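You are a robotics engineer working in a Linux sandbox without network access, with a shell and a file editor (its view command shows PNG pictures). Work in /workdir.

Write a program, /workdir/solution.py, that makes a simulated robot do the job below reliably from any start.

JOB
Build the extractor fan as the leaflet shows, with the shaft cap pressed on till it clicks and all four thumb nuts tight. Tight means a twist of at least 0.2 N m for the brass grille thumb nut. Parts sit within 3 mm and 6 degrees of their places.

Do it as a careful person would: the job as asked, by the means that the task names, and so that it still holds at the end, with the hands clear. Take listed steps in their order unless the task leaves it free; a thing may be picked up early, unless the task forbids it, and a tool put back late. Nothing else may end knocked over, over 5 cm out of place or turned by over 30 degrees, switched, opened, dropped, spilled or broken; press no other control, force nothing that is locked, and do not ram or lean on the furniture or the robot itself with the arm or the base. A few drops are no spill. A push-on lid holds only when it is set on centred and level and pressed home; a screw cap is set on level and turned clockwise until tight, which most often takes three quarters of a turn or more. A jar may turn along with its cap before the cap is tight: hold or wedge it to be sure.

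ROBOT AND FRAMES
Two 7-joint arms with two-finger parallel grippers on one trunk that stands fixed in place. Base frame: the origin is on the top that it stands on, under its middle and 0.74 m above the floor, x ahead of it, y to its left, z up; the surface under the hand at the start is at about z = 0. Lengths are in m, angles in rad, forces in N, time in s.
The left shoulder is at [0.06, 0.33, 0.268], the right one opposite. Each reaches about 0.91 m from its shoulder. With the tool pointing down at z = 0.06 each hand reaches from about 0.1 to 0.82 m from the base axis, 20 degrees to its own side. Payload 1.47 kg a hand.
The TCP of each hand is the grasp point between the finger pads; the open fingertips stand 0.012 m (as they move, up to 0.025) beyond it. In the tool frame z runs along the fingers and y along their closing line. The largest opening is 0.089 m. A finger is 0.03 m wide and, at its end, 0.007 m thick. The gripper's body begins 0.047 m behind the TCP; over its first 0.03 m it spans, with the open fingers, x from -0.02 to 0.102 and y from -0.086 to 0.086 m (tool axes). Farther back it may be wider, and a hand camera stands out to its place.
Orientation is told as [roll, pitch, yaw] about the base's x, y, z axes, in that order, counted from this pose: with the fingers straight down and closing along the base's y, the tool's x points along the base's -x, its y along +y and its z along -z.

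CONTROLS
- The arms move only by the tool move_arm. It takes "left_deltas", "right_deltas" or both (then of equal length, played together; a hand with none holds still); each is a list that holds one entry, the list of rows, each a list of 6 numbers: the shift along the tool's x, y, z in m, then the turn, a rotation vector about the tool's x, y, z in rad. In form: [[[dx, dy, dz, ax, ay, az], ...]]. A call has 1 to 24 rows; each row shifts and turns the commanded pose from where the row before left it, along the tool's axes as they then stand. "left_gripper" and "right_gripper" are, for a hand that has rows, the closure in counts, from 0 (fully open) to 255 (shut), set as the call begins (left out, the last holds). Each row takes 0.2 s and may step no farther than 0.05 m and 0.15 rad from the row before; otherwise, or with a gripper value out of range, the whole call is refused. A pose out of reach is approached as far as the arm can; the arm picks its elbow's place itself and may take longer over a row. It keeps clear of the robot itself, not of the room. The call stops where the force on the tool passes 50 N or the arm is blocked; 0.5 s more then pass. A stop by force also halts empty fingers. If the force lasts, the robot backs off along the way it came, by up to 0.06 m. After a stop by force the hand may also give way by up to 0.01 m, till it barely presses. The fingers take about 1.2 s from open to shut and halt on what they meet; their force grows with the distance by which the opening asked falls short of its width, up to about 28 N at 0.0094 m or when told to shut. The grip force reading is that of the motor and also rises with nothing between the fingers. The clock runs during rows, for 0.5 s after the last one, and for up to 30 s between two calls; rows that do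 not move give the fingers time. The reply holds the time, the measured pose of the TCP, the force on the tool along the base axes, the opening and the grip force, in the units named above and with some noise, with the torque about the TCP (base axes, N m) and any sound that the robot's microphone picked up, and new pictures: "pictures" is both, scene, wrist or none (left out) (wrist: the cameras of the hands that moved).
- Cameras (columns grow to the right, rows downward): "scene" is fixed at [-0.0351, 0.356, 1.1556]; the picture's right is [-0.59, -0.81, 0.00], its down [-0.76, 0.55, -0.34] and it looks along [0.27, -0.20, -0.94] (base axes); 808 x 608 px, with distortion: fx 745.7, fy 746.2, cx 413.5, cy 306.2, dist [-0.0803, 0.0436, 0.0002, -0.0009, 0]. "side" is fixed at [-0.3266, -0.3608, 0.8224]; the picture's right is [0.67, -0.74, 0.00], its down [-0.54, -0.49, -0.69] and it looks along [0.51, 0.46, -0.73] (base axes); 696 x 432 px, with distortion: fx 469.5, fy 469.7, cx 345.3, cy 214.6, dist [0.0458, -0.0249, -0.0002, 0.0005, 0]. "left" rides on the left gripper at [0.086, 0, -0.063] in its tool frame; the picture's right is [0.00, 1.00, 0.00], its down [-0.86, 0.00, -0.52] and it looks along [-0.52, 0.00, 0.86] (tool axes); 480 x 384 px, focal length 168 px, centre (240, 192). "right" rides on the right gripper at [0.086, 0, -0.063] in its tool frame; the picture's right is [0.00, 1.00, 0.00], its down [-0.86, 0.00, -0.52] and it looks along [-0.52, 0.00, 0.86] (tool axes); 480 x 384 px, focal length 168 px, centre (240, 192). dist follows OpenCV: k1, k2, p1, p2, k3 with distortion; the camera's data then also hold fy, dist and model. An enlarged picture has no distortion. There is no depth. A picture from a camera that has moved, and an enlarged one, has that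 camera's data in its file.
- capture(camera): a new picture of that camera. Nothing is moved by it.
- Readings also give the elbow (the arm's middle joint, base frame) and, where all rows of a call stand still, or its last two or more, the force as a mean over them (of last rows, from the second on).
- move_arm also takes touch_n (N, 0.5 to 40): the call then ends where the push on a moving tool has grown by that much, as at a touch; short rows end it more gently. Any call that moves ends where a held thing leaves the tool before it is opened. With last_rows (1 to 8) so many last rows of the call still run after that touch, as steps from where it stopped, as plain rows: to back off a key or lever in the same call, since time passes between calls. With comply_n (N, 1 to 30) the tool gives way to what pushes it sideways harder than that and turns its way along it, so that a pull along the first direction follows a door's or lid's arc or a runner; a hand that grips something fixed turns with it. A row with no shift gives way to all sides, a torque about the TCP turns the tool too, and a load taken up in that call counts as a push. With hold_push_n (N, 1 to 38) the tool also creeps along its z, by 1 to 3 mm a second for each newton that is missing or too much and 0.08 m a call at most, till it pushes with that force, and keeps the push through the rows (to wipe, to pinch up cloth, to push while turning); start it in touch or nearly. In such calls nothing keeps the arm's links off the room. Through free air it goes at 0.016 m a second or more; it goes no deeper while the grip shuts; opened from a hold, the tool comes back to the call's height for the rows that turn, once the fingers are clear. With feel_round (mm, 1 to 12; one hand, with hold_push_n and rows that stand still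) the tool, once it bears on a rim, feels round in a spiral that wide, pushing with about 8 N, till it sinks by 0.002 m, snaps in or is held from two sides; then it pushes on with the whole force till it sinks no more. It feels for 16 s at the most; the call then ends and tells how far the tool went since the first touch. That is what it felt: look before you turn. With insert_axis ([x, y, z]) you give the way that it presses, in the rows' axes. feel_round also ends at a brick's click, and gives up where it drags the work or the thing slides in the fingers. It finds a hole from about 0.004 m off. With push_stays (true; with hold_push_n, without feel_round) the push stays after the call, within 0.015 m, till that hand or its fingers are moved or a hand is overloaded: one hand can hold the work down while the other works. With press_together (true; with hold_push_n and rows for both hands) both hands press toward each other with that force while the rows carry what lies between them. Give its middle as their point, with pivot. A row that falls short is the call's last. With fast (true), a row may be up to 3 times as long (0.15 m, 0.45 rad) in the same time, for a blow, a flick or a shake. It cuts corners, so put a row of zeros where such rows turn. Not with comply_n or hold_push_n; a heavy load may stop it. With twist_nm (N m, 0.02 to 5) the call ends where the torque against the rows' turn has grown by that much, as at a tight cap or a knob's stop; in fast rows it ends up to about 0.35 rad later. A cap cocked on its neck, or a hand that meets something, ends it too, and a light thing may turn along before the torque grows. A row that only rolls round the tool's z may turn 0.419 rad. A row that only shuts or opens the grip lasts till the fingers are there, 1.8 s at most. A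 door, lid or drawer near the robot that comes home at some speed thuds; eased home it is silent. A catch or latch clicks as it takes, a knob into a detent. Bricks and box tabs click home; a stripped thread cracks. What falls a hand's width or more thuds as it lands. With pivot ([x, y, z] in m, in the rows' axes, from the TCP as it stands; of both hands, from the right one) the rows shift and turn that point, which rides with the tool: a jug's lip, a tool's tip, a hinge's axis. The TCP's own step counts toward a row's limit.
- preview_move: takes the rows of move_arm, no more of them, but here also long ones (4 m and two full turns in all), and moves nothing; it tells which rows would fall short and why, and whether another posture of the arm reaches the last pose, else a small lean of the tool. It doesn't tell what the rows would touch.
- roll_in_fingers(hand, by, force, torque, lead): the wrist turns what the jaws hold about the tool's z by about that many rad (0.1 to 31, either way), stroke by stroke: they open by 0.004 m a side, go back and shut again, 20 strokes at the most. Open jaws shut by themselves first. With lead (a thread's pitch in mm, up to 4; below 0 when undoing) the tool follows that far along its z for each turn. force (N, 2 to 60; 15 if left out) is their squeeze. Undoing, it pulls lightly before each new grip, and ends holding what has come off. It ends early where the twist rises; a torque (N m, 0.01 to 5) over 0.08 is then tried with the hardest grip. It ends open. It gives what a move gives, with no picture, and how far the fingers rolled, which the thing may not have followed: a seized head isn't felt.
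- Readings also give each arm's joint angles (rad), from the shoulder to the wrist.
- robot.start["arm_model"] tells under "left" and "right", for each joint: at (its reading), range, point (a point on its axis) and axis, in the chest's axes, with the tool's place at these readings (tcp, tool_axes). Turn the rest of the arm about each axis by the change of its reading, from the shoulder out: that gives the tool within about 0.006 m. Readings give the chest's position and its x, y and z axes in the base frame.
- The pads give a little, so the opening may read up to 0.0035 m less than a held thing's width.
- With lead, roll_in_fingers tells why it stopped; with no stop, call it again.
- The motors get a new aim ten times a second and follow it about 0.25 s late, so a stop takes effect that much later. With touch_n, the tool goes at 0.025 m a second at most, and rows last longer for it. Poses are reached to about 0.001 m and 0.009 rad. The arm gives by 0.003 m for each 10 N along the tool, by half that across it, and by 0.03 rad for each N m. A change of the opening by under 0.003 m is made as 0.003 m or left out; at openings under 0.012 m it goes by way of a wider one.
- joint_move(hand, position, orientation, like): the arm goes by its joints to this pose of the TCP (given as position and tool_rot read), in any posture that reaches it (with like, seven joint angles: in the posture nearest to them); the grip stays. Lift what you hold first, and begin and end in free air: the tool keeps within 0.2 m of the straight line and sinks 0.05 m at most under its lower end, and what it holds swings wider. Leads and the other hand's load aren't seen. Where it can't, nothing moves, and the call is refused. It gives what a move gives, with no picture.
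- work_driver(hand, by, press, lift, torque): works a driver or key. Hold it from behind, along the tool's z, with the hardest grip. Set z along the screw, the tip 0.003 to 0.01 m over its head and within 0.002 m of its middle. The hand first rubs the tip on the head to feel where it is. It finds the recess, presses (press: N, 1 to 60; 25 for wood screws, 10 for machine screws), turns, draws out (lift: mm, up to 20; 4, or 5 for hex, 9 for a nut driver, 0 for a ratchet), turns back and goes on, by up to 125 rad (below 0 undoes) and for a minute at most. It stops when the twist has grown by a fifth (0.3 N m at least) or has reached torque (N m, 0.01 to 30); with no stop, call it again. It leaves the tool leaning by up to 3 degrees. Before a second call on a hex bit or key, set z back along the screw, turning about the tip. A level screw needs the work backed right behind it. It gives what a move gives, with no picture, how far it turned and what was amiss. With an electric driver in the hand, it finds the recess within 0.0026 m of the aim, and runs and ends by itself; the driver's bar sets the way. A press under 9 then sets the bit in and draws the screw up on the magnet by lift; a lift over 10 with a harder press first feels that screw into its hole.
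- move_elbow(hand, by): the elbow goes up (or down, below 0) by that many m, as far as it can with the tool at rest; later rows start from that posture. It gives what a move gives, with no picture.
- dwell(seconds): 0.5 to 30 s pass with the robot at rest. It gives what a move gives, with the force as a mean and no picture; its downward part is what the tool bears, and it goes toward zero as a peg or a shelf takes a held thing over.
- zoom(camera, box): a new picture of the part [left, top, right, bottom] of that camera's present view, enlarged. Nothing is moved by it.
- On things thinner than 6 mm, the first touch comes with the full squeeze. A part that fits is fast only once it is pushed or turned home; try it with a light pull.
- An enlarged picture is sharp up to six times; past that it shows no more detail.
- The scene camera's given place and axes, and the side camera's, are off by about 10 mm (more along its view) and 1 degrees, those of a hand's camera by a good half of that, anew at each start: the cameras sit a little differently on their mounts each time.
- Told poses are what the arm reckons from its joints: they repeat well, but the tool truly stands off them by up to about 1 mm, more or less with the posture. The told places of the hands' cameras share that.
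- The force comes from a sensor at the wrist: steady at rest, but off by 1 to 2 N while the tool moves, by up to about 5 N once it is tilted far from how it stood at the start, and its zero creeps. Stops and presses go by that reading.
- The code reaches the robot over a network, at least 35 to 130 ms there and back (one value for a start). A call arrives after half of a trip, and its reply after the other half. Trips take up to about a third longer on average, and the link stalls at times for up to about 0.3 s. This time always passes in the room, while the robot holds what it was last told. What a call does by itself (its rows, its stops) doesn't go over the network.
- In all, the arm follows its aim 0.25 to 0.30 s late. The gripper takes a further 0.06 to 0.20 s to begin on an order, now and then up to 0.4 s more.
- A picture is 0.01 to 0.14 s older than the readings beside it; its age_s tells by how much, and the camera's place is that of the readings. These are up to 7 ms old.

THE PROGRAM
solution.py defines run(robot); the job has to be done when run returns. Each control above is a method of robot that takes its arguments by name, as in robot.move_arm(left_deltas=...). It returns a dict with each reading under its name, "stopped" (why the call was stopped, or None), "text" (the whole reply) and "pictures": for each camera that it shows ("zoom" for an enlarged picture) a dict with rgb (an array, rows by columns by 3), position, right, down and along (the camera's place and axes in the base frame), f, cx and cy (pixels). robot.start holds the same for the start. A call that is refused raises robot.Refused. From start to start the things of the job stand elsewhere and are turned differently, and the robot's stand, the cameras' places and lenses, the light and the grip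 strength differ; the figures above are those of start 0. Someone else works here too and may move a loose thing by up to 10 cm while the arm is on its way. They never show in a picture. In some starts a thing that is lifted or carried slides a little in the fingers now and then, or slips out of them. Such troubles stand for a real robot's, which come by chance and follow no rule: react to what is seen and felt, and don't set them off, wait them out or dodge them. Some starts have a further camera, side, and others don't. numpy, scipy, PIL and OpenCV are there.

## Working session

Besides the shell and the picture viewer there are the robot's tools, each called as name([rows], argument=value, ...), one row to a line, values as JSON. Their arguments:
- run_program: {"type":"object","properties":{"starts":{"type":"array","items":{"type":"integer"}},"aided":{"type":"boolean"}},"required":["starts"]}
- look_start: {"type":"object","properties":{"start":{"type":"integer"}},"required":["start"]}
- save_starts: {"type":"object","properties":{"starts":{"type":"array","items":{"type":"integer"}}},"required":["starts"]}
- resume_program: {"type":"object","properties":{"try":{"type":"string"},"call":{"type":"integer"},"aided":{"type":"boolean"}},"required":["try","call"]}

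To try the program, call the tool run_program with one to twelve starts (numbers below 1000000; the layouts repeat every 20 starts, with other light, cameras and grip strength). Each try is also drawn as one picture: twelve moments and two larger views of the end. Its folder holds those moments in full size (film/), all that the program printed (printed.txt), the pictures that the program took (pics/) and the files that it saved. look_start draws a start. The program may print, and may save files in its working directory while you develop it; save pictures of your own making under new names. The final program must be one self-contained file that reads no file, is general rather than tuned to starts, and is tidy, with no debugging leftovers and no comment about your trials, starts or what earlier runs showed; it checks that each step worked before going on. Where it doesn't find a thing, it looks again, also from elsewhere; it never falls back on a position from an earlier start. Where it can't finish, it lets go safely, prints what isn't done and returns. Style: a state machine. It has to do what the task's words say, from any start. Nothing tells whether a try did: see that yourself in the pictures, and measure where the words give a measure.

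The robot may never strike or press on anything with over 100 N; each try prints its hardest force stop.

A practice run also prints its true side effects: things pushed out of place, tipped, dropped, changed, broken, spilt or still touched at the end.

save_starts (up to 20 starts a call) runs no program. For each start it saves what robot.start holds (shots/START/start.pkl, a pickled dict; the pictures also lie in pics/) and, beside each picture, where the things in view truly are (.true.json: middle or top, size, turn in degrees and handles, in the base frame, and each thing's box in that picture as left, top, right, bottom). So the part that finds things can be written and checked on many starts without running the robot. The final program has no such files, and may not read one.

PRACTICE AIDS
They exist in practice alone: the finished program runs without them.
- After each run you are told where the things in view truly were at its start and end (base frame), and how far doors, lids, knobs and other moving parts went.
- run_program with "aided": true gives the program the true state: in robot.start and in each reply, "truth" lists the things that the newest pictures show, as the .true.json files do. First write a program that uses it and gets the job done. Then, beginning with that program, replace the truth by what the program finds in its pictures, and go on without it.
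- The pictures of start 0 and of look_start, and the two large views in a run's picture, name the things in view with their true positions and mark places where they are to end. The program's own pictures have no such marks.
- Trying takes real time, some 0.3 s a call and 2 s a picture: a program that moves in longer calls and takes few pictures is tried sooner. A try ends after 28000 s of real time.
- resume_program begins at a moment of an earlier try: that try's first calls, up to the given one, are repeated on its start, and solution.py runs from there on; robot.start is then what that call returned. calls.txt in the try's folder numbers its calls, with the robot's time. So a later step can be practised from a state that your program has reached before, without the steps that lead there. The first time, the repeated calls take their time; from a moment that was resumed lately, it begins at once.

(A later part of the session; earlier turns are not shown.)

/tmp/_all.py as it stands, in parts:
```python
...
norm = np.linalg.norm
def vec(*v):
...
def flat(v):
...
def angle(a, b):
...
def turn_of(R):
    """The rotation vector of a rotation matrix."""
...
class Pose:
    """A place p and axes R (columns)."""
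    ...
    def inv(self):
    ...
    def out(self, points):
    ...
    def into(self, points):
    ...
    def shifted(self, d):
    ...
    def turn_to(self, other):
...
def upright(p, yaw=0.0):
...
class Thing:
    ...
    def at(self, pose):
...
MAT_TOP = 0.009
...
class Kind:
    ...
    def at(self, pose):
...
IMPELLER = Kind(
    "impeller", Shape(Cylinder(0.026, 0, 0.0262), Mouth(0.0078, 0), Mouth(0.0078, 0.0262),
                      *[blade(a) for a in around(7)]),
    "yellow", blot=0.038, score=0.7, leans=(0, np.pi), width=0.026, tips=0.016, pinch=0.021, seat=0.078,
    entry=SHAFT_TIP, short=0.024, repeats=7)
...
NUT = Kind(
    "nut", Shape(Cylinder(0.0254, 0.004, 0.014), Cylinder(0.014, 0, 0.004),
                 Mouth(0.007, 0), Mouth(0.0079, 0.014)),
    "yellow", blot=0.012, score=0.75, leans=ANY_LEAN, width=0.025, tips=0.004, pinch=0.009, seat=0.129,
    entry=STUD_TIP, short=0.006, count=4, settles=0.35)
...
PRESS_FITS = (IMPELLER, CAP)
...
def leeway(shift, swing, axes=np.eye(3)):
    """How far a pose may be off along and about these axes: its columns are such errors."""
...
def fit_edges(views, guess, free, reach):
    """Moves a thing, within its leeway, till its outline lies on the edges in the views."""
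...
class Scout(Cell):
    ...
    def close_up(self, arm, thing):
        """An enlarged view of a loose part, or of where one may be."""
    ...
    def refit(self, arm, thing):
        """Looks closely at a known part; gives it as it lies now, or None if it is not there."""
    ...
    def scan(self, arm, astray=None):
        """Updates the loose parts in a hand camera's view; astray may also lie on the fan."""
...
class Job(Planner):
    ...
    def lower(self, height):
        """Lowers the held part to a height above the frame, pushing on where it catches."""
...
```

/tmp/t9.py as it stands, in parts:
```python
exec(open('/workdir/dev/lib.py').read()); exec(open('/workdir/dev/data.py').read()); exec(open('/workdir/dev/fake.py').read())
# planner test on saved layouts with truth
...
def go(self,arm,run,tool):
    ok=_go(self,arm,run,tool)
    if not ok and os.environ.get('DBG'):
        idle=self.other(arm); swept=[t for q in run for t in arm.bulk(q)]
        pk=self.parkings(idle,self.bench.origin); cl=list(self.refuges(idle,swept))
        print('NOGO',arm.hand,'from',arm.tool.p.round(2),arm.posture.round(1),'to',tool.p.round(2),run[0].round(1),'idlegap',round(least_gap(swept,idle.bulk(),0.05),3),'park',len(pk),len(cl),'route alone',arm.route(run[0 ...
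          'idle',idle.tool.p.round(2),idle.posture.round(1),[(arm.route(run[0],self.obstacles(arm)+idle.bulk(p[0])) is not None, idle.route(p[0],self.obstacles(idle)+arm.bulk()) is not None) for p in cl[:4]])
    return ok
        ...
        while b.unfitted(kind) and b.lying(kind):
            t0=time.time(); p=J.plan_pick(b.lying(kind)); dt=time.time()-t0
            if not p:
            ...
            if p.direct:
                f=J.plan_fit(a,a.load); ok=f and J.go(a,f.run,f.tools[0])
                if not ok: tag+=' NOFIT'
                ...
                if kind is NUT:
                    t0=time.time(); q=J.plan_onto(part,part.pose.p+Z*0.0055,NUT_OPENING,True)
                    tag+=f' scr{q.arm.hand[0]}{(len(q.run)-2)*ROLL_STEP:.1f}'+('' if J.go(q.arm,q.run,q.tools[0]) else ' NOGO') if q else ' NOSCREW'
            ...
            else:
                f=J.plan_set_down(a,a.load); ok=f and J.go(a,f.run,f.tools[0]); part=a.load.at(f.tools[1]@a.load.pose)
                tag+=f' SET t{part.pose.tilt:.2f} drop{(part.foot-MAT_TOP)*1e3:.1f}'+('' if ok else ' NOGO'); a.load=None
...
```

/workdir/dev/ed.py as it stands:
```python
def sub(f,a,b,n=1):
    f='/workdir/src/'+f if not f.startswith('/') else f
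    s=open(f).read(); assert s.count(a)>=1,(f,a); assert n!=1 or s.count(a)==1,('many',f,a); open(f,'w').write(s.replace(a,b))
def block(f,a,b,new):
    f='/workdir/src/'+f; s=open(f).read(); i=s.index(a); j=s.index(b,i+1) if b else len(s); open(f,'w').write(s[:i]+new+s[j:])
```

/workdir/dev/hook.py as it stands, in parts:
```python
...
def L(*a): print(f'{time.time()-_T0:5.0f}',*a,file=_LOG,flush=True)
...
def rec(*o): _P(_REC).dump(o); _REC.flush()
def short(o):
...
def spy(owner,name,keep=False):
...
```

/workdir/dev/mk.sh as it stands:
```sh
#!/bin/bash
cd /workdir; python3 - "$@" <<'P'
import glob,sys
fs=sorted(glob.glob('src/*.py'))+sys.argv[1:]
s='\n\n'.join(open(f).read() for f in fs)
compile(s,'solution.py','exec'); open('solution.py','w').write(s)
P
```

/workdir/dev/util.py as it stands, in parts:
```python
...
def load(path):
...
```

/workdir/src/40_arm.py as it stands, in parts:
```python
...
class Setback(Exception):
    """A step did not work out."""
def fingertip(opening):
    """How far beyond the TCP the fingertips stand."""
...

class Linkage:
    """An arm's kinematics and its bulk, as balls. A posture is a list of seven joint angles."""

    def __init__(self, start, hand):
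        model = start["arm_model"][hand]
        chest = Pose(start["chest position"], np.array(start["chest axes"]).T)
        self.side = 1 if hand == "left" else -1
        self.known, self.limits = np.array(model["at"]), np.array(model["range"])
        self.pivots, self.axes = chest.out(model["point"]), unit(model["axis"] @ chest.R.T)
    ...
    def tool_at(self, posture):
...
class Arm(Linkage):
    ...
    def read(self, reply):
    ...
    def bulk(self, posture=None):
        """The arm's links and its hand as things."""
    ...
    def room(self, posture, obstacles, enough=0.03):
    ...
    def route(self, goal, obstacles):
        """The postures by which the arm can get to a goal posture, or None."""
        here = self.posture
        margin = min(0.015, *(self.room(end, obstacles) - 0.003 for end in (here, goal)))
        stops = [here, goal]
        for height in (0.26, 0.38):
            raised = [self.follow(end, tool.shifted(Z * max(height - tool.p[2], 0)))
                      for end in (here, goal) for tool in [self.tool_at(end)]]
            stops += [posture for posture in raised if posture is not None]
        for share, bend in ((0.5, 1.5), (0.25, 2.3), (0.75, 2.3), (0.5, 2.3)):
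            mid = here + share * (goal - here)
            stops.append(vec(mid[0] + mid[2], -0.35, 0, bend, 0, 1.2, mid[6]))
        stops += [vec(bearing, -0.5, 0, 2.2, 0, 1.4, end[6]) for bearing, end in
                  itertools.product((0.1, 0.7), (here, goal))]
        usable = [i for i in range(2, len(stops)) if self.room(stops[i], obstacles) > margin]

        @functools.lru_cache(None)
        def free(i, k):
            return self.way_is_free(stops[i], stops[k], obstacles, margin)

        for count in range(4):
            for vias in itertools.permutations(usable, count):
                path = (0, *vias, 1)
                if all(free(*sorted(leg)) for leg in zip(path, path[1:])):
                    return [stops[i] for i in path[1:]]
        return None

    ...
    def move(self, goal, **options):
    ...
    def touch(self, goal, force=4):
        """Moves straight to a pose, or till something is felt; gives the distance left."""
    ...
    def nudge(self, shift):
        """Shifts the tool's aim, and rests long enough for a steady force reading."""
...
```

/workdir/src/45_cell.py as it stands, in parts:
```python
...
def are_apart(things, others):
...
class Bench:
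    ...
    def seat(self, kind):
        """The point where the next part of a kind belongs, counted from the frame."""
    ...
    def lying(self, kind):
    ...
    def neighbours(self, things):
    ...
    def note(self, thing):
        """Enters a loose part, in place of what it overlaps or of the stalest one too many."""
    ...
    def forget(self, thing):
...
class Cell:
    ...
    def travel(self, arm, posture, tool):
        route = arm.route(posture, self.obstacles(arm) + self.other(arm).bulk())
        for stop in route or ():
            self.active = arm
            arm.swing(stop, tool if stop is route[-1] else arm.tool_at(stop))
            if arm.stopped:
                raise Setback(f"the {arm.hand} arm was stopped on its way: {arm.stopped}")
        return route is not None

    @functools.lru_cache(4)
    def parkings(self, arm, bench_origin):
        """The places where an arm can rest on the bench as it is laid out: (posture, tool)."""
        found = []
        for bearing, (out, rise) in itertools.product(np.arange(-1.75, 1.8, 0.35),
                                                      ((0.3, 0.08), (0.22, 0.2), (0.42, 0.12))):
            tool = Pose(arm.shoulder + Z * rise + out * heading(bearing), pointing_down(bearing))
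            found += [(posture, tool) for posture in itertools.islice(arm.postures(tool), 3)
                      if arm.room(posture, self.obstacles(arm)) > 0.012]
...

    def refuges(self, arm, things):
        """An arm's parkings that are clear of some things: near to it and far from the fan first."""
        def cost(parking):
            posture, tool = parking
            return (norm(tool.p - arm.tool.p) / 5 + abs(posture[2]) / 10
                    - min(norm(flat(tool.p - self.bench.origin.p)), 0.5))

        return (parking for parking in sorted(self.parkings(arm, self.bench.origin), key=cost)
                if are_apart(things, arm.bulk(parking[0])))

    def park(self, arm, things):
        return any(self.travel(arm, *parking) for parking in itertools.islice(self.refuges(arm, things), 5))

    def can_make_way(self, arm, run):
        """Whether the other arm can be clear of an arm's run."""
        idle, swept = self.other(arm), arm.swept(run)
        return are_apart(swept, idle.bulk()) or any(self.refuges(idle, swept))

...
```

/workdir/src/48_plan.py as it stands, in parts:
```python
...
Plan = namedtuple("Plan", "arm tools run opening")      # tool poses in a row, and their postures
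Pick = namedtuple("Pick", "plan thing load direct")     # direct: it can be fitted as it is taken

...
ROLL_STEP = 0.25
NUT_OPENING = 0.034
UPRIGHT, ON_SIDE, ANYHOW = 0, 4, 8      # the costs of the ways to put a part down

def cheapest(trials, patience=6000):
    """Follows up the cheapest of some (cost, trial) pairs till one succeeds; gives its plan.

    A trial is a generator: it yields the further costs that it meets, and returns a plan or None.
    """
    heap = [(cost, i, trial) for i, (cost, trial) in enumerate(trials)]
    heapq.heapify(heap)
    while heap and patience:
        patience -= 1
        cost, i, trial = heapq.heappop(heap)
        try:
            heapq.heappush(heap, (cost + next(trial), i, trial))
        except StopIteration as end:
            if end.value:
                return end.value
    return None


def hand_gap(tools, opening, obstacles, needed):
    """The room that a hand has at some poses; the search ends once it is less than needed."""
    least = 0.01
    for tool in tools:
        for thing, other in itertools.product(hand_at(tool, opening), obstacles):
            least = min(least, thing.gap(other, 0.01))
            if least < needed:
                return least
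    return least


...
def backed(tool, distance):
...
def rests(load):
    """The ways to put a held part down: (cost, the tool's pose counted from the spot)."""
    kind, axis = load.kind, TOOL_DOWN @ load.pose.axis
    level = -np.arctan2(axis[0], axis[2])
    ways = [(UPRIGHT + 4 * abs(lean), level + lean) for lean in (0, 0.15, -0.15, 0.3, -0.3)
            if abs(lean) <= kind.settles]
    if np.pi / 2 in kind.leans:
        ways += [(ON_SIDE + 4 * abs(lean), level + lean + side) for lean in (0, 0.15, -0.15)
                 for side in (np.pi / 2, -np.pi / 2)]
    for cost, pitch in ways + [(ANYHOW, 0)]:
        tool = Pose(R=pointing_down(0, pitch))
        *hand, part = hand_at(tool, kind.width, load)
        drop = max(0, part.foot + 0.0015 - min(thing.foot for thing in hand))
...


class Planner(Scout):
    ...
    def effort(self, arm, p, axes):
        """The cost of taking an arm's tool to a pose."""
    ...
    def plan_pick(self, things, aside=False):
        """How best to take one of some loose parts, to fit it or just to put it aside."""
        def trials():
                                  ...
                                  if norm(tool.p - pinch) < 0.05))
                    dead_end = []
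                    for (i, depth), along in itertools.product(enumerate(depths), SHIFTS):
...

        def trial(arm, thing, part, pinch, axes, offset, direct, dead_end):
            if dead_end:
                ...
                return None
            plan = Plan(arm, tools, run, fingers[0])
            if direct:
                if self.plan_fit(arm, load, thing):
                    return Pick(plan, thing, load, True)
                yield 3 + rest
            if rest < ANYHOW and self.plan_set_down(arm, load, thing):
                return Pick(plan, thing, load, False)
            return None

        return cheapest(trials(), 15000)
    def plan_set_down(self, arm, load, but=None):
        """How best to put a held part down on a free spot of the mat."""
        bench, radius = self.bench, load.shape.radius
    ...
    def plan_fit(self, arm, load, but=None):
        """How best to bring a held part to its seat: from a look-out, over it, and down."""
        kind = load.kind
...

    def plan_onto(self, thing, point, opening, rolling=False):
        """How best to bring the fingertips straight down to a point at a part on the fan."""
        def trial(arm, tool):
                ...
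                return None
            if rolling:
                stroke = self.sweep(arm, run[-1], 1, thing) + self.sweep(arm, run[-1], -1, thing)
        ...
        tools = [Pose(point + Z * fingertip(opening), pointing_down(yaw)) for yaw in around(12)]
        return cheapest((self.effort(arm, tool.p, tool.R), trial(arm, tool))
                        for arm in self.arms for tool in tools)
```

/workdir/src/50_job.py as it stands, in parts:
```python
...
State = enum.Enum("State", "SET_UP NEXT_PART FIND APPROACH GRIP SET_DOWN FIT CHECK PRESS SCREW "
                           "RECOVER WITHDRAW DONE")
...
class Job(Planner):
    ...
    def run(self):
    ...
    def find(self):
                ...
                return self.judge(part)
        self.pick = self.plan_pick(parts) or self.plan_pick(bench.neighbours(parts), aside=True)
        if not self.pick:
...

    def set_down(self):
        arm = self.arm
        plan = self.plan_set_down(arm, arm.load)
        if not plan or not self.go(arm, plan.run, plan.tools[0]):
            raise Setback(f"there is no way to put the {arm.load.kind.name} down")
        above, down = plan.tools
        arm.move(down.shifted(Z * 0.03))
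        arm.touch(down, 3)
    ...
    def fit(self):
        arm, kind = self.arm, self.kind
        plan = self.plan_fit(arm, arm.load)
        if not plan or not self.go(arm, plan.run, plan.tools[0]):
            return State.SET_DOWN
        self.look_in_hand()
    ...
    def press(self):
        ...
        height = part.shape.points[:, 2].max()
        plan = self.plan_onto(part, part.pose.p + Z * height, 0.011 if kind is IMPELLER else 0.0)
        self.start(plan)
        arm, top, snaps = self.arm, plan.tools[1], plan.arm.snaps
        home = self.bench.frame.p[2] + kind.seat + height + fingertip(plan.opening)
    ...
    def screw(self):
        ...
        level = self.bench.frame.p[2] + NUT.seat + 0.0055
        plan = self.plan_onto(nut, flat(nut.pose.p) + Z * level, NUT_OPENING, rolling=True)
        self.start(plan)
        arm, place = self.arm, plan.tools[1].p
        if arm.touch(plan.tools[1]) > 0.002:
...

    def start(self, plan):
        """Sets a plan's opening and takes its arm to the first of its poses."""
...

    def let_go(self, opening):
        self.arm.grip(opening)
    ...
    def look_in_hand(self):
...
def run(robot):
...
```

```bash
cd /workdir; python3 - <<'P'
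exec(open('/workdir/dev/ed.py').read())
block('40_arm.py','        stops += [vec(bearing, -0.5','        usable =','''        stops += [folded(bearing, 1.6, end[6]) for bearing in (0.15, 0.7) for end in (here, goal)]
        stops += [folded(end[0] + end[2], 0.9, end[6]) for end in (here, goal)]
''')
sub('40_arm.py','''class Linkage:''','''def folded(bearing, bend, roll):
    """A posture with the upper arm upright and the hand hanging from the forearm."""
    return vec(bearing, -0.15, 0, bend, 0, 3.2 - bend, roll)


class Linkage:''')
block('45_cell.py','    @functools.lru_cache(4)','    def can_make_way','''    def refuges(self, arm, things):
        """The postures in which an arm can rest clear of some things: (posture, tool)."""
        postures = [folded(bearing, bend, roll) for bearing in np.arange(-1.75, 1.8, 0.35)
                    for bend in (1.5, 0.8) for roll in (arm.posture[6], np.copysign(2, arm.posture[6]))]
        postures.sort(key=lambda posture: 2 * abs(posture[0] + 0.35) + norm(posture - arm.posture))
        obstacles = self.obstacles(arm)
        return ((posture, arm.tool_at(posture)) for posture in postures
                if are_apart(things, arm.bulk(posture)) and arm.room(posture, obstacles) > 0.012)

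    def park(self, arm, things):
        return any(self.travel(arm, *refuge) for refuge in itertools.islice(self.refuges(arm, things), 5))

''')
f='48_plan.py'
block(f,'def cheapest(','def hand_gap','''def best_first(trials, patience=6000):
    """Follows up the cheapest of some (cost, trial) pairs, and yields the plans that come of it.

    A trial is a generator: it yields the further costs that it meets, and returns a plan or None.
    """
    heap = [(cost, i, trial) for i, (cost, trial) in enumerate(trials)]
    heapq.heapify(heap)
    while heap and patience:
        patience -= 1
        cost, i, trial = heapq.heappop(heap)
        try:
            heapq.heappush(heap, (cost + next(trial), i, trial))
        except StopIteration as end:
            if end.value:
                yield end.value


''')
s=open('/workdir/src/'+f).read()
s=s.replace('cheapest(trials','best_first(trials').replace('''return cheapest((self.effort(arm, tool.p, tool.R), trial(arm, tool))
                        for''','''return best_first((self.effort(arm, tool.p, tool.R), trial(arm, tool))
                          for''')
s=s.replace('plan_pick','picks').replace('plan_set_down','set_downs').replace('plan_fit','fittings').replace('plan_onto','descents')
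s=s.replace('if self.fittings(arm, load, thing):','if any(self.fittings(arm, load, thing)):').replace('and self.set_downs(arm, load, thing):','and any(self.set_downs(arm, load, thing)):')
s=s.replace('"""How best to take','"""The ways to take').replace('"""How best to put','"""The ways to put').replace('"""How best to bring','"""The ways to bring')
s=s.replace('''            if direct:
                if any(self.fittings(arm, load, thing)):
                    return Pick(plan, thing, load, True)
                yield 3 + rest
            if rest < ANYHOW and any(self.set_downs(arm, load, thing)):
                return Pick(plan, thing, load, False)
            return None
''','''            if direct and not any(self.fittings(arm, load, thing)):
                direct = False
                yield 3 + rest
            if direct or rest < ANYHOW and any(self.set_downs(arm, load, thing)):
                settled.append(tool)
                return Pick(*plan, thing, load, direct)
            return None
''').replace('dead_end','settled')
s=s.replace('''Pick = namedtuple("Pick", "plan thing load direct")     # direct: it can be fitted as it is taken''','''Pick = namedtuple("Pick", Plan._fields + ("thing", "load", "direct"))   # direct: fit it as taken''')
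s=s.replace('''            plan = Plan(arm, tools, run, fingers[0])
''','').replace('Pick(*plan, thing','Pick(arm, tools, run, fingers[0], thing')
s+='''
    def set_out(self, plans, there=lambda plan: False):
        """Takes an arm to the start of the first plan that it can get to; gives that plan."""
        for plan in itertools.islice(plans, 16):
            arm = plan.arm
            if not arm.load and abs(arm.opening - plan.opening) > 0.002:
                arm.grip(plan.opening)
            if there(plan) or self.go(arm, plan.run, plan.tools[0]):
                return plan
        return None
'''
open('/workdir/src/'+f,'w').write(s)
f='50_job.py'
block(f,'        self.pick = self.plan_pick(parts) or','    def set_down','''        self.arm, self.pick = self.active, None
        pick = self.set_out(self.picks(parts)) or self.set_out(self.picks(bench.neighbours(parts), True))
        if not pick:
            for part in parts:
                bench.forget(part)
            raise Setback(f"there is no way to take the {kind.name}")
        self.pick = pick
        return State.APPROACH

    def approach(self):
        def there(plan):
            return (plan.arm is arm and norm(plan.tools[0].p - here.p) < 0.025
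                    and here.turn_to(plan.tools[0]) < 0.35)

        arm, thing = self.pick.arm, self.pick.thing
        self.arm, self.last_seen, here = arm, thing.middle, arm.tool
        self.scan(arm)
        thing = thing in self.bench.loose and self.refit(arm, thing)
        self.pick = thing and self.set_out(self.picks([thing], thing.kind is not self.kind), there)
        if not self.pick:
            return State.FIND
        return State.GRIP if there(self.pick) else State.APPROACH

    def grip(self):
        arm, (hover, planned, lifted), _, _, thing, load, direct = self.pick
        kind = thing.kind
        self.failed.append(planned)
        arm.move(hover)
        arm.move(backed(planned, 0.025), touch_n=5)
        fit = fit_edges([self.close_up(arm, thing)], thing,
                        leeway((0.0015, 0.0015, 0.0005), (0.015, 0.015, 0.03)), 0.002)
        if fit.score < kind.score - 0.12:
            arm.move(hover)
            return State.APPROACH
        tool = fit.thing.pose @ thing.pose.inv() @ planned
        if arm.touch(tool) > 0.0025:
            raise Setback(f"the fingers met something on their way to the {kind.name}")
        if arm.stopped:
            arm.nudge(Z * 0.001)
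        arm.grip(kind.squeeze)
        if abs(arm.opening - kind.width) > 0.004:
            raise Setback(f"the fingers did not close on the {kind.name}")
        self.bench.forget(thing)
        arm.load = load.at(load.pose.shifted(arm.tool.into(tool.p) * (1, 0, 1)))
        arm.move(arm.tool.shifted(lifted.p - planned.p))
        self.look_in_hand()
        self.failed.pop()
        return State.FIT if direct else State.SET_DOWN

''')
sub(f,'''        plan = self.plan_set_down(arm, arm.load)
        if not plan or not self.go(arm, plan.run, plan.tools[0]):
''','''        plan = self.set_out(self.set_downs(arm, arm.load))
        if not plan:
''')
sub(f,'''        above, down = plan.tools
''','''        down = plan.tools[1]
''')
sub(f,'''        plan = self.plan_fit(arm, arm.load)
        if not plan or not self.go(arm, plan.run, plan.tools[0]):
''','''        plan = self.set_out(self.fittings(arm, arm.load))
        if not plan:
''')
sub(f,'''        plan = self.plan_onto(part, part.pose.p + Z * height, 0.011 if kind is IMPELLER else 0.0)
        self.start(plan)
''','''        plan = self.come_over(part.pose.p + Z * height, 0.011 if kind is IMPELLER else 0.0)
''')
sub(f,'''        plan = self.plan_onto(nut, flat(nut.pose.p) + Z * level, NUT_OPENING, rolling=True)
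        self.start(plan)
''','''        plan = self.come_over(flat(nut.pose.p) + Z * level, NUT_OPENING)
''')
block(f,'    def start(self','    def let_go','''    def come_over(self, point, opening):
        """Brings a hand over the placed part, ready to lower its fingertips to a point."""
        plan = self.set_out(self.descents(self.placed, point, opening))
        if not plan:
            raise Setback(f"there is no way to get at the {self.kind.name}")
        self.arm = plan.arm
        return plan

''')
sub('48_plan.py','point, opening, rolling=False):','point, opening):')
sub('48_plan.py','if rolling:','if thing.kind is NUT:')
s=open('/tmp/t9.py').read()
a=s.index("            t0=time.time(); p=J.plan_pick"); 
s=s[:a]+'''            t0=time.time(); p=J.set_out(J.picks(b.lying(kind))); dt=time.time()-t0
            if not p:
                t0=time.time(); p=J.set_out(J.picks(b.neighbours(b.lying(kind)),True)); out.append('ASIDE')
            if not p:
                out.append(f'\\n  NOPICK {kind.name} {[x.pose.p.round(3) for x in b.lying(kind)]} {dt:.1f}s\\n'); th=b.lying(kind)[0]; b.forget(th); b.fitted.append(kind.at(Pose(b.seat(kind)))); continue
            a=p.arm; k=p.thing.kind
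            a.posture,a.tool=p.run[-1],p.tools[-1]
            b.forget(p.thing); a.load=p.load; a.opening=k.width
            pitch=angle(p.load.pose.axis,-Z); pin=p.load.pose.out(Z*k.pinch)
            tag=f'{k.name[:3]}:{a.hand[0]}'+(f' p{pitch:.2f} w{p.tools[1].R[2,0]:.2f} al{pin[0]*1e3:.0f} d{(fingertip(k.width)-pin[2])*1e3:.0f}' if pitch>0.16 or abs(pin[0])>1e-4 else '')+(f' o{p.opening-k.width:.3f}' if p.opening-k.width<0.01 else '')+(f' {dt:.0f}s' if dt>3 else '')
            if p.direct:
                f=J.set_out(J.fittings(a,a.load))
                if not f: tag+=' NOFIT'
                else: a.posture,a.tool=f.run[1],f.tools[1]
                a.load=None; part=kind.at(b.frame@Pose(b.seat(kind)))
                if kind is NUT:
                    q=J.set_out(J.descents(part,part.pose.p+Z*0.0055,NUT_OPENING))
                    tag+=f' scr{q.arm.hand[0]}{(len(q.run)-2)*ROLL_STEP:.1f}' if q else ' NOSCREW'
                if kind in PRESS_FITS:
                    q=J.set_out(J.descents(part,part.pose.p+Z*0.02,0.011)); tag+='' if q else ' NOPRESS'
                b.fitted.append(kind.at(Pose(b.seat(kind))))
            else:
                f=J.set_out(J.set_downs(a,a.load)); part=a.load.at(f.tools[1]@a.load.pose)
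                tag+=f' SET t{part.pose.tilt:.2f} drop{(part.foot-MAT_TOP)*1e3:.1f}'; a.load=None
                b.note(k.at(upright(flat(part.middle)+Z*MAT_TOP)) if part.pose.tilt<0.5 else part)
            out.append(tag)
    print(s,f'{time.time()-T0:.0f}s',len(r.moves),' | '.join(out),flush=True)
'''
s=s.replace("pk=self.parkings(idle,self.bench.origin);","pk=list(self.refuges(idle,[]));")
open('/tmp/t9.py','w').write(s)
open('/workdir/dev/fake.py','a').write('''    def move_arm(s,**k):
        for h in ('left','right'):
            if h+'_gripper' in k: s.state[h+'_width']=0.0888*(1-k[h+'_gripper']/255)
        return s.state
''')
P
export OMP_NUM_THREADS=1 DBG=1; (python3 /tmp/t9.py 0 1 2 3 4 5 6 7 8 9 > /tmp/o1 2>&1 & python3 /tmp/t9.py 10 11 12 13 14 15 16 17 18 19 > /tmp/o2 2>&1; wait); cat /tmp/o1 /tmp/o2 | cut -c1-420
```

```text
0 31s 43 fla:l | gro:l | gro:l | gro:l | gro:l | mot:l | imp:l | cap:l | sle:l | sle:l | sle:l 17s | sle:l | gri:l | nut:l scrl5.8 | nut:l scrl5.8 | nut:l scrr6.0
1 39s 43 fla:l | gro:l | gro:l | gro:l | gro:l p0.15 w-0.15 al-6 d1 6s | mot:l | imp:l | cap:l | sle:l | sle:l | sle:l 18s | sle:l | gri:l | nut:l scrl5.8 | nut:l scrl5.8 | nut:l p0.45 w0.43 al-11 d5 4s SET t0.00 drop0.0 | nut:l scrr5.8
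2 16s 44 fla:l | gro:l | gro:l | gro:r | gro:r | mot:l | imp:l | cap:r | sle:r | sle:r | sle:l | sle:l | gri:r | nut:r scrr5.5 | nut:r scrr5.5 | nut:l scrl6.0
3 11s 46 fla:l | gro:l | gro:l | gro:l | gro:l | mot:l | imp:r | cap:r | sle:r | sle:r | sle:r | sle:r | gri:r | nut:r scrr5.5 | nut:r scrr6.0 | nut:r p0.00 w0.00 al6 d5 scrr5.5
4 22s 55 fla:l | gro:l | gro:l | gro:l | gro:r | mot:l | imp:l | ASIDE | nut:r 3s SET t0.00 drop0.0 | cap:r p1.50 w-0.07 al-11 d3 4s SET t0.30 drop0.0 | cap:r | sle:r | sle:r | sle:l | sle:l | gri:r | nut:r scrr5.8 | nut:l scrl5.8 | nut:l scrl6.2
5 20s 50 fla:l | gro:l | gro:l | gro:l | gro:r p0.00 w0.00 al6 d3 | mot:l | imp:l | cap:r | sle:r | sle:r | sle:l | sle:l | gri:r | nut:r scrr5.8 | nut:l p0.00 w0.00 al-6 d5 scrl5.8 | nut:r 9s scrr5.5
6 33s 53 fla:l | gro:l | gro:l | gro:l | gro:r 8s | mot:l | imp:l | cap:r p1.20 w-0.37 al0 d1 10s SET t0.30 drop5.3 | cap:r | sle:r | sle:r | sle:l | sle:l p0.30 w-0.29 al0 d11 4s | gri:r | nut:r scrr5.8 | nut:l scrl6.0 | nut:l scrl6.0
7 12s 46 fla:l | gro:l | gro:l | gro:r | gro:r | mot:l | imp:r | cap:r | sle:r | sle:r | sle:r | sle:r | gri:r | nut:r scrr5.5 | nut:l scrl5.5 | nut:r 3s scrr5.5
8 30s 49 fla:l | gro:l | gro:l | gro:r | gro:r p0.60 w0.12 al6 d1 3s SET t0.15 drop0.0 | gro:r | mot:l | imp:l | cap:l | sle:l | sle:l | sle:l | sle:l p0.30 w-0.29 al-0 d11 4s | gri:r | nut:r scrr5.8 | nut:l scrl6.0 | nut:l p0.30 w0.29 al6 d1 9s scrl6.2
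9 17s 50 fla:l | gro:l | gro:l | gro:l | gro:r | mot:l | imp:l | cap:r | sle:r | sle:r | sle:l | sle:l p0.30 w-0.29 al0 d11 3s | gri:r | nut:l scrl6.0 | nut:l scrl6.0 | nut:r p0.30 w-0.61 al0 d1 scrr5.8
10 10s 43 fla:l | gro:l | gro:l | gro:l | gro:l | mot:l | imp:l | cap:r | sle:r | sle:r | sle:l | sle:l | gri:r | nut:r scrr5.8 | nut:l scrl5.5 | nut:l scrl6.0
11 15s 53 fla:l | gro:l | gro:l | gro:l | gro:r | mot:l | imp:l | cap:r p0.00 w0.00 al6 d3 | sle:r | sle:l | sle:l | sle:l | gri:r | nut:r scrr5.5 | nut:r scrr6.0 | nut:l p0.00 w0.76 al-11 d1 scrl6.0
12 32s 49 fla:l | gro:l | gro:l | gro:r | gro:r p0.00 w0.00 al11 d3 4s | mot:l | imp:l | cap:l | sle:l | sle:l | sle:l | sle:l | gri:r | nut:r scrr5.8 | nut:l p0.30 w0.29 al-0 d1 12s scrl6.0 | nut:l p0.45 w0.16 al-6 d1 6s SET t0.00 drop0.0 | nut:l scrl6.5
13 24s 44 fla:l | gro:l | gro:l | gro:r | gro:r p0.00 w0.00 al6 d4 | mot:l | imp:l | cap:r | sle:r | sle:l | sle:l | sle:l | gri:r | nut:r 4s scrr5.5 | nut:r scrr6.0 | nut:r 4s scrr5.5
14 15s 43 fla:l | gro:l | gro:l | gro:l | gro:l | mot:l | imp:l | cap:r | sle:r | sle:r | sle:l | sle:l | gri:r | nut:r scrr5.8 | nut:r scrr5.5 | nut:r 4s scrr5.8
15 17s 45 fla:l | gro:l | gro:l | gro:l p0.00 w0.00 al-6 d3 | gro:r p0.00 w0.00 al-6 d4 | mot:l | imp:l | cap:r | sle:r | sle:r | sle:l | sle:l | gri:r | nut:l scrl5.5 | nut:l 3s scrl5.5 | nut:l 5s scrl6.0
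16 10s 41 fla:l | gro:l | gro:l | gro:l | gro:l p0.00 w0.00 al-6 d4 | mot:l | imp:l | cap:l | sle:l | sle:l | sle:l | sle:l | gri:l | nut:l scrl5.8 | nut:l scrl6.2 | nut:l scrl6.5
17 40s 47 fla:l | gro:l | gro:l | gro:r 9s | gro:r p0.30 w-0.29 al6 d1 5s | mot:l | imp:l | cap:l | sle:l | sle:l | sle:l | sle:l p0.30 w0.29 al-0 d11 3s | gri:l | nut:l scrl6.2 | nut:l scrl6.2 | nut:r p0.30 w-0.29 al6 d5 11s scrr5.8
18 13s 44 fla:l | gro:l | gro:l | gro:l | gro:l p0.00 w0.00 al-6 d4 | mot:l | imp:l | cap:r p0.00 w0.00 al-6 d3 | sle:r | sle:r | sle:l | sle:l | gri:r | nut:r scrr5.8 | nut:l scrl5.8 | nut:l p0.30 w0.29 al-6 d5 3s scrl6.2
19 16s 44 fla:l | gro:l | gro:l | gro:l | gro:r | mot:l | imp:l | cap:r | sle:r | sle:r | sle:l | sle:l | gri:r | nut:r scrr5.5 | nut:r scrr5.5 | nut:r 4s scrr5.5
```

```bash
cd /workdir; cat > dev/drive.py <<'E'
spy(None,'fit_held',True); spy(None,'recognise',True)
for _n in ('see_on_fan','refit'): spy(Scout,_n)
for _n in ('push','touch','roll','twist'): spy(Arm,_n)
_TRUTH=[[]]; _NOW=[0]; _N=[0]
_NAMES={'flap':'flap','motor':'motor','impeller':'impeller','grille':'fan grille','grommet':'grommet','sleeve':'sleeve','cap':'cap','nut':'nut'}
def vs(t):
    T=[x for x in _TRUTH[0] if _NAMES[t.kind.name] in x['name']]
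    if not T: return 'no truth'
    x=min(T,key=lambda x:norm(t.middle-x['centre']))
    return f"err{((t.middle-x['centre'])*1000).round(1)} tilt {np.degrees(t.pose.tilt):.0f}/{x['tilt']}"
class _Robot:
    def __init__(s,r): s.r=r; s.start=r.start; s.Refused=r.Refused
    def __getattr__(s,n):
        f=getattr(s.r,n)
        def g(**k):
            _N[0]+=1
            try: r=f(**k)
            except s.Refused as e: L('    REFUSED',n,str(e)[:200],{a:b for a,b in k.items() if 'deltas' not in a}); raise
            _NOW[0]=r.get('time',_NOW[0])
            if r.get('pictures') and 'truth' in r: _TRUTH[0]=r['truth']
            if n in('move_arm','joint_move'):
                h=k.get('hand') or ('left' if 'left_deltas' in k else 'right')
                extra=[l[:110] for l in r['text'].split('\n') if not l.startswith(('left_','right_','chest','time'))]
                L(f'    #{_N[0]} {_NOW[0]}',n[:2],h[0],r[h+'_position'],r[h+'_tool_rot'],'F',r[h+'_wrist_force'],'T',r[h+'_torque'][2],'w',r[h+'_width'],'q',np.round(r[h+'_joint angles'],1).tolist() if n[0]=='j' else '',*extra)
            return r
        return g
_fe=fit_edges; _KEEP=[None]
def fit_edges(views,guess,free,reach):
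    r=_fe(views,guess,free,reach); who=sys._getframe(1).f_code.co_name
    if who=='<genexpr>': who=sys._getframe(2).f_code.co_name
    if who in('grip','locate_fan','see_on_fan'):
        L('  fit',who,short(r),'moved',((r.thing.middle-guess.middle)*1000).round(1),vs(r.thing) if guess.kind else ''); rec(who,(views,guess,free,reach),r)
    return r
class Job(Job):
    def sees_load(self,arm):
        old=arm.load.pose; r=super().sees_load(arm); new=arm.load.pose
        L('  in hand',bool(r),((new.p-old.p)*1000).round(1),np.degrees(turn_of(new.R@old.R.T)).round(1),vs(arm.held)); return r
def _wrap(n):
    f=getattr(Job,n)
    def g(self):
        L(f'== {n} {self.kind and self.kind.name} t={_NOW[0]} call={_N[0]}')
        try: r=f(self)
        except Exception as e: L('!! ',repr(e)); raise
        if n in('find','approach') and self.pick:
            p=self.pick; L('  pick',p.arm.hand,short(p.thing),'pitch',round(angle(p.load.pose.axis,-Z),2),'pinch',(p.load.pose.out(Z*p.thing.kind.pinch)*1000).round(1),p.direct)
        if n=='next_part': rec('state',self.bench.frame,self.bench.loose,self.bench.fitted,self.bench.fixtures[5:],[(a.mount,a.gains) for a in self.arms])
        return r
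    setattr(Job,n,g)
for _s in State:
    if _s is not State.DONE: _wrap(_s.name.lower())
_print=print
def print(*a): L('PRINT',*a); _print(f'[{_NOW[0]:.0f}]',*[str(x)[:110] for x in a])
def run(robot):
    try: Job(_Robot(robot)).run()
    except Exception: L(traceback.format_exc()); _print(traceback.format_exc()[-700:])
    _print('real',round(time.time()-_T0),'sim',_NOW[0])
E
dev/mk.sh dev/hook.py dev/drive.py
cp /tmp/t9.py dev/t_plan.py
```

```text
(no output)
```

run_program(starts=[43,42], aided=true)

```text
start 43: the program crashed; ended at 0 s after 0 calls; force stops 0; side effects: none; picture: runs/017_start43/film.png
truly, at the start (base frame, m): red draft flap middle [0.455, 0.12, 0.02], turned -90.0 degrees; fan motor middle [0.512, 0.323, 0.047], turned 27.0 degrees; yellow impeller middle [0.46, -0.19, 0.022], turned -90.0 degrees; white fan grille middle [0.449, -0.372, 0.019], turned 12.0 degrees; rubber grommet middle [0.515, -0.021, 0.015], turned 113.0 degrees; cream spacer sleeve middle [0.31, 0.19, 0.045], turned -90.0 degrees; rubber grommet middle [0.137, 0.129, 0.006], turned -180.0 degrees; cream spacer sleeve middle [0.24, 0.19, 0.045], turned -90.0 degrees; rubber grommet middle [0.348, -0.165, 0.015], turned -161.0 degrees; cream spacer sleeve middle [0.31, -0.27, 0.045], turned -90.0 degrees; rubber grommet middle [0.213, -0.211, 0.015], turned -52.0 degrees; cream spacer sleeve middle [0.24, -0.27, 0.045], turned -90.0 degrees; green shaft cap middle [0.278, -0.462, 0.008], turned -125.0 degrees; brass grille thumb nut middle [0.181, 0.309, 0.007], turned 122.0 degrees; brass grille thumb nut middle [0.228, 0.314, 0.016], turned 81.0 degrees; brass grille thumb nut middle [0.305, -0.309, 0.016], turned -141.0 degrees
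truly, at the end (base frame, m): red draft flap middle [0.455, 0.12, 0.02], turned -90.0 degrees; fan motor middle [0.512, 0.323, 0.047], turned 27.0 degrees; yellow impeller middle [0.46, -0.19, 0.022], turned -90.0 degrees; white fan grille middle [0.449, -0.372, 0.019], turned 12.0 degrees; rubber grommet middle [0.515, -0.021, 0.015], turned 113.0 degrees; cream spacer sleeve middle [0.31, 0.19, 0.045], turned -90.0 degrees; rubber grommet middle [0.137, 0.129, 0.006], turned -180.0 degrees; cream spacer sleeve middle [0.24, 0.19, 0.045], turned -90.0 degrees; rubber grommet middle [0.348, -0.165, 0.015], turned -161.0 degrees; cream spacer sleeve middle [0.31, -0.27, 0.045], turned -90.0 degrees; rubber grommet middle [0.213, -0.211, 0.015], turned -52.0 degrees; cream spacer sleeve middle [0.24, -0.27, 0.045], turned -90.0 degrees; green shaft cap middle [0.278, -0.462, 0.008], turned -125.0 degrees; brass grille thumb nut middle [0.181, 0.309, 0.007], turned 122.0 degrees; brass grille thumb nut middle [0.228, 0.314, 0.016], turned 81.0 degrees; brass grille thumb nut middle [0.305, -0.309, 0.016], turned -141.0 degrees
Traceback (most recent call last):
  File "solution.py", line 2190, in run
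    try: Job(_Robot(robot)).run()
         ~~~~~~~~~~~~~~~~~~~~~~^^
  File "solution.py", line 1758, in run
    state = getattr(self, state.name.lower())()
  File "solution.py", line 2177, in g
    L(f'== {n} {self.kind and self.kind.name} t={_NOW[0]} call={_N[0]}')
    ~^^^^^^^^^^^^^^^^^^^^^^^^^^^^^^^^^^^^^^^^^^^^^^^^^^^^^^^^^^^^^^^^^^^
  File "solution.py", line 2102, in L
    def L(*a): print(f'{time.time()-_T0:5.0f}',*a,file=_LOG,flush=True)
               ~~~~~^^^^^^^^^^^^^^^^^^^^^^^^^^^^^^^^^^^^^^^^^^^^^^^^^^^
TypeError: print() got an unexpected keyword argument 'file'

During handling of the above exception, another exception occurred:

Traceback (most recent call last):
  File "solution.py", line 2191, in run
    except Exception: L(traceback.format_exc()); _print(traceback.format_exc()[-700:])
                      ~^^^^^^^^^^^^^^^^^^^^^^^^
  File "solution.py", line 2102, in L
    def L(*a): print(f'{time.time()-_T0:5.0f}',*a,file=_LOG,flush=True)
               ~~~~~^^^^^^^^^^^^^^^^^^^^^^^^^^^^^^^^^^^^^^^^^^^^^^^^^^^
TypeError: print() got an unexpected keyword argument 'file'

start 42: the program crashed; ended at 0 s after 0 calls; force stops 0; side effects: none; picture: runs/017_start42/film.png
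truly, at the start (base frame, m): red draft flap middle [0.455, 0.22, 0.02], turned -90.0 degrees; fan motor middle [0.337, 0.449, 0.047], turned -114.0 degrees; yellow impeller middle [0.473, -0.139, 0.022], turned 97.0 degrees; white fan grille middle [0.463, -0.319, 0.019], turned -20.0 degrees; rubber grommet middle [0.326, 0.26, 0.015], turned 105.0 degrees; cream spacer sleeve middle [0.31, 0.29, 0.045], turned -90.0 degrees; rubber grommet middle [0.196, 0.267, 0.015], turned 121.0 degrees; cream spacer sleeve middle [0.24, 0.29, 0.045], turned -90.0 degrees; rubber grommet middle [0.366, -0.074, 0.015], turned 149.0 degrees; cream spacer sleeve middle [0.31, -0.17, 0.045], turned -90.0 degrees; rubber grommet middle [0.137, 0.223, 0.006], turned 113.0 degrees; cream spacer sleeve middle [0.24, -0.17, 0.045], turned -90.0 degrees; green shaft cap middle [0.293, -0.325, 0.017], turned 61.0 degrees; brass grille thumb nut middle [0.239, 0.325, 0.016], turned 176.0 degrees; brass grille thumb nut middle [0.208, 0.429, 0.016], turned 72.0 degrees; brass grille thumb nut middle [0.293, -0.286, 0.016], turned 5.0 degrees
truly, at the end (base frame, m): red draft flap middle [0.455, 0.22, 0.02], turned -90.0 degrees; fan motor middle [0.337, 0.449, 0.047], turned -114.0 degrees; yellow impeller middle [0.473, -0.139, 0.022], turned 97.0 degrees; white fan grille middle [0.463, -0.319, 0.019], turned -20.0 degrees; rubber grommet middle [0.326, 0.26, 0.015], turned 105.0 degrees; cream spacer sleeve middle [0.31, 0.29, 0.045], turned -90.0 degrees; rubber grommet middle [0.196, 0.267, 0.015], turned 121.0 degrees; cream spacer sleeve middle [0.24, 0.29, 0.045], turned -90.0 degrees; rubber grommet middle [0.366, -0.074, 0.015], turned 149.0 degrees; cream spacer sleeve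 middle [0.31, -0.17, 0.045], turned -90.0 degrees; rubber grommet middle [0.137, 0.223, 0.006], turned 113.0 degrees; cream spacer sleeve middle [0.24, -0.17, 0.045], turned -90.0 degrees; green shaft cap middle [0.293, -0.325, 0.017], turned 61.0 degrees; brass grille thumb nut middle [0.239, 0.325, 0.016], turned 176.0 degrees; brass grille thumb nut middle [0.208, 0.429, 0.016], turned 72.0 degrees; brass grille thumb nut middle [0.293, -0.286, 0.016], turned 5.0 degrees
Traceback (most recent call last):
  File "solution.py", line 2190, in run
    try: Job(_Robot(robot)).run()
         ~~~~~~~~~~~~~~~~~~~~~~^^
  File "solution.py", line 1758, in run
    state = getattr(self, state.name.lower())()
  File "solution.py", line 2177, in g
    L(f'== {n} {self.kind and self.kind.name} t={_NOW[0]} call={_N[0]}')
    ~^^^^^^^^^^^^^^^^^^^^^^^^^^^^^^^^^^^^^^^^^^^^^^^^^^^^^^^^^^^^^^^^^^^
  File "solution.py", line 2102, in L
    def L(*a): print(f'{time.time()-_T0:5.0f}',*a,file=_LOG,flush=True)
               ~~~~~^^^^^^^^^^^^^^^^^^^^^^^^^^^^^^^^^^^^^^^^^^^^^^^^^^^
TypeError: print() got an unexpected keyword argument 'file'

During handling of the above exception, another exception occurred:

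Traceback (most recent call last):
  File "solution.py", line 2191, in run
    except Exception: L(traceback.format_exc()); _print(traceback.format_exc()[-700:])
                      ~^^^^^^^^^^^^^^^^^^^^^^^^
  File "solution.py", line 2102, in L
    def L(*a): print(f'{time.time()-_T0:5.0f}',*a,file=_LOG,flush=True)
               ~~~~~^^^^^^^^^^^^^^^^^^^^^^^^^^^^^^^^^^^^^^^^^^^^^^^^^^^
TypeError: print() got an unexpected keyword argument 'file'
```

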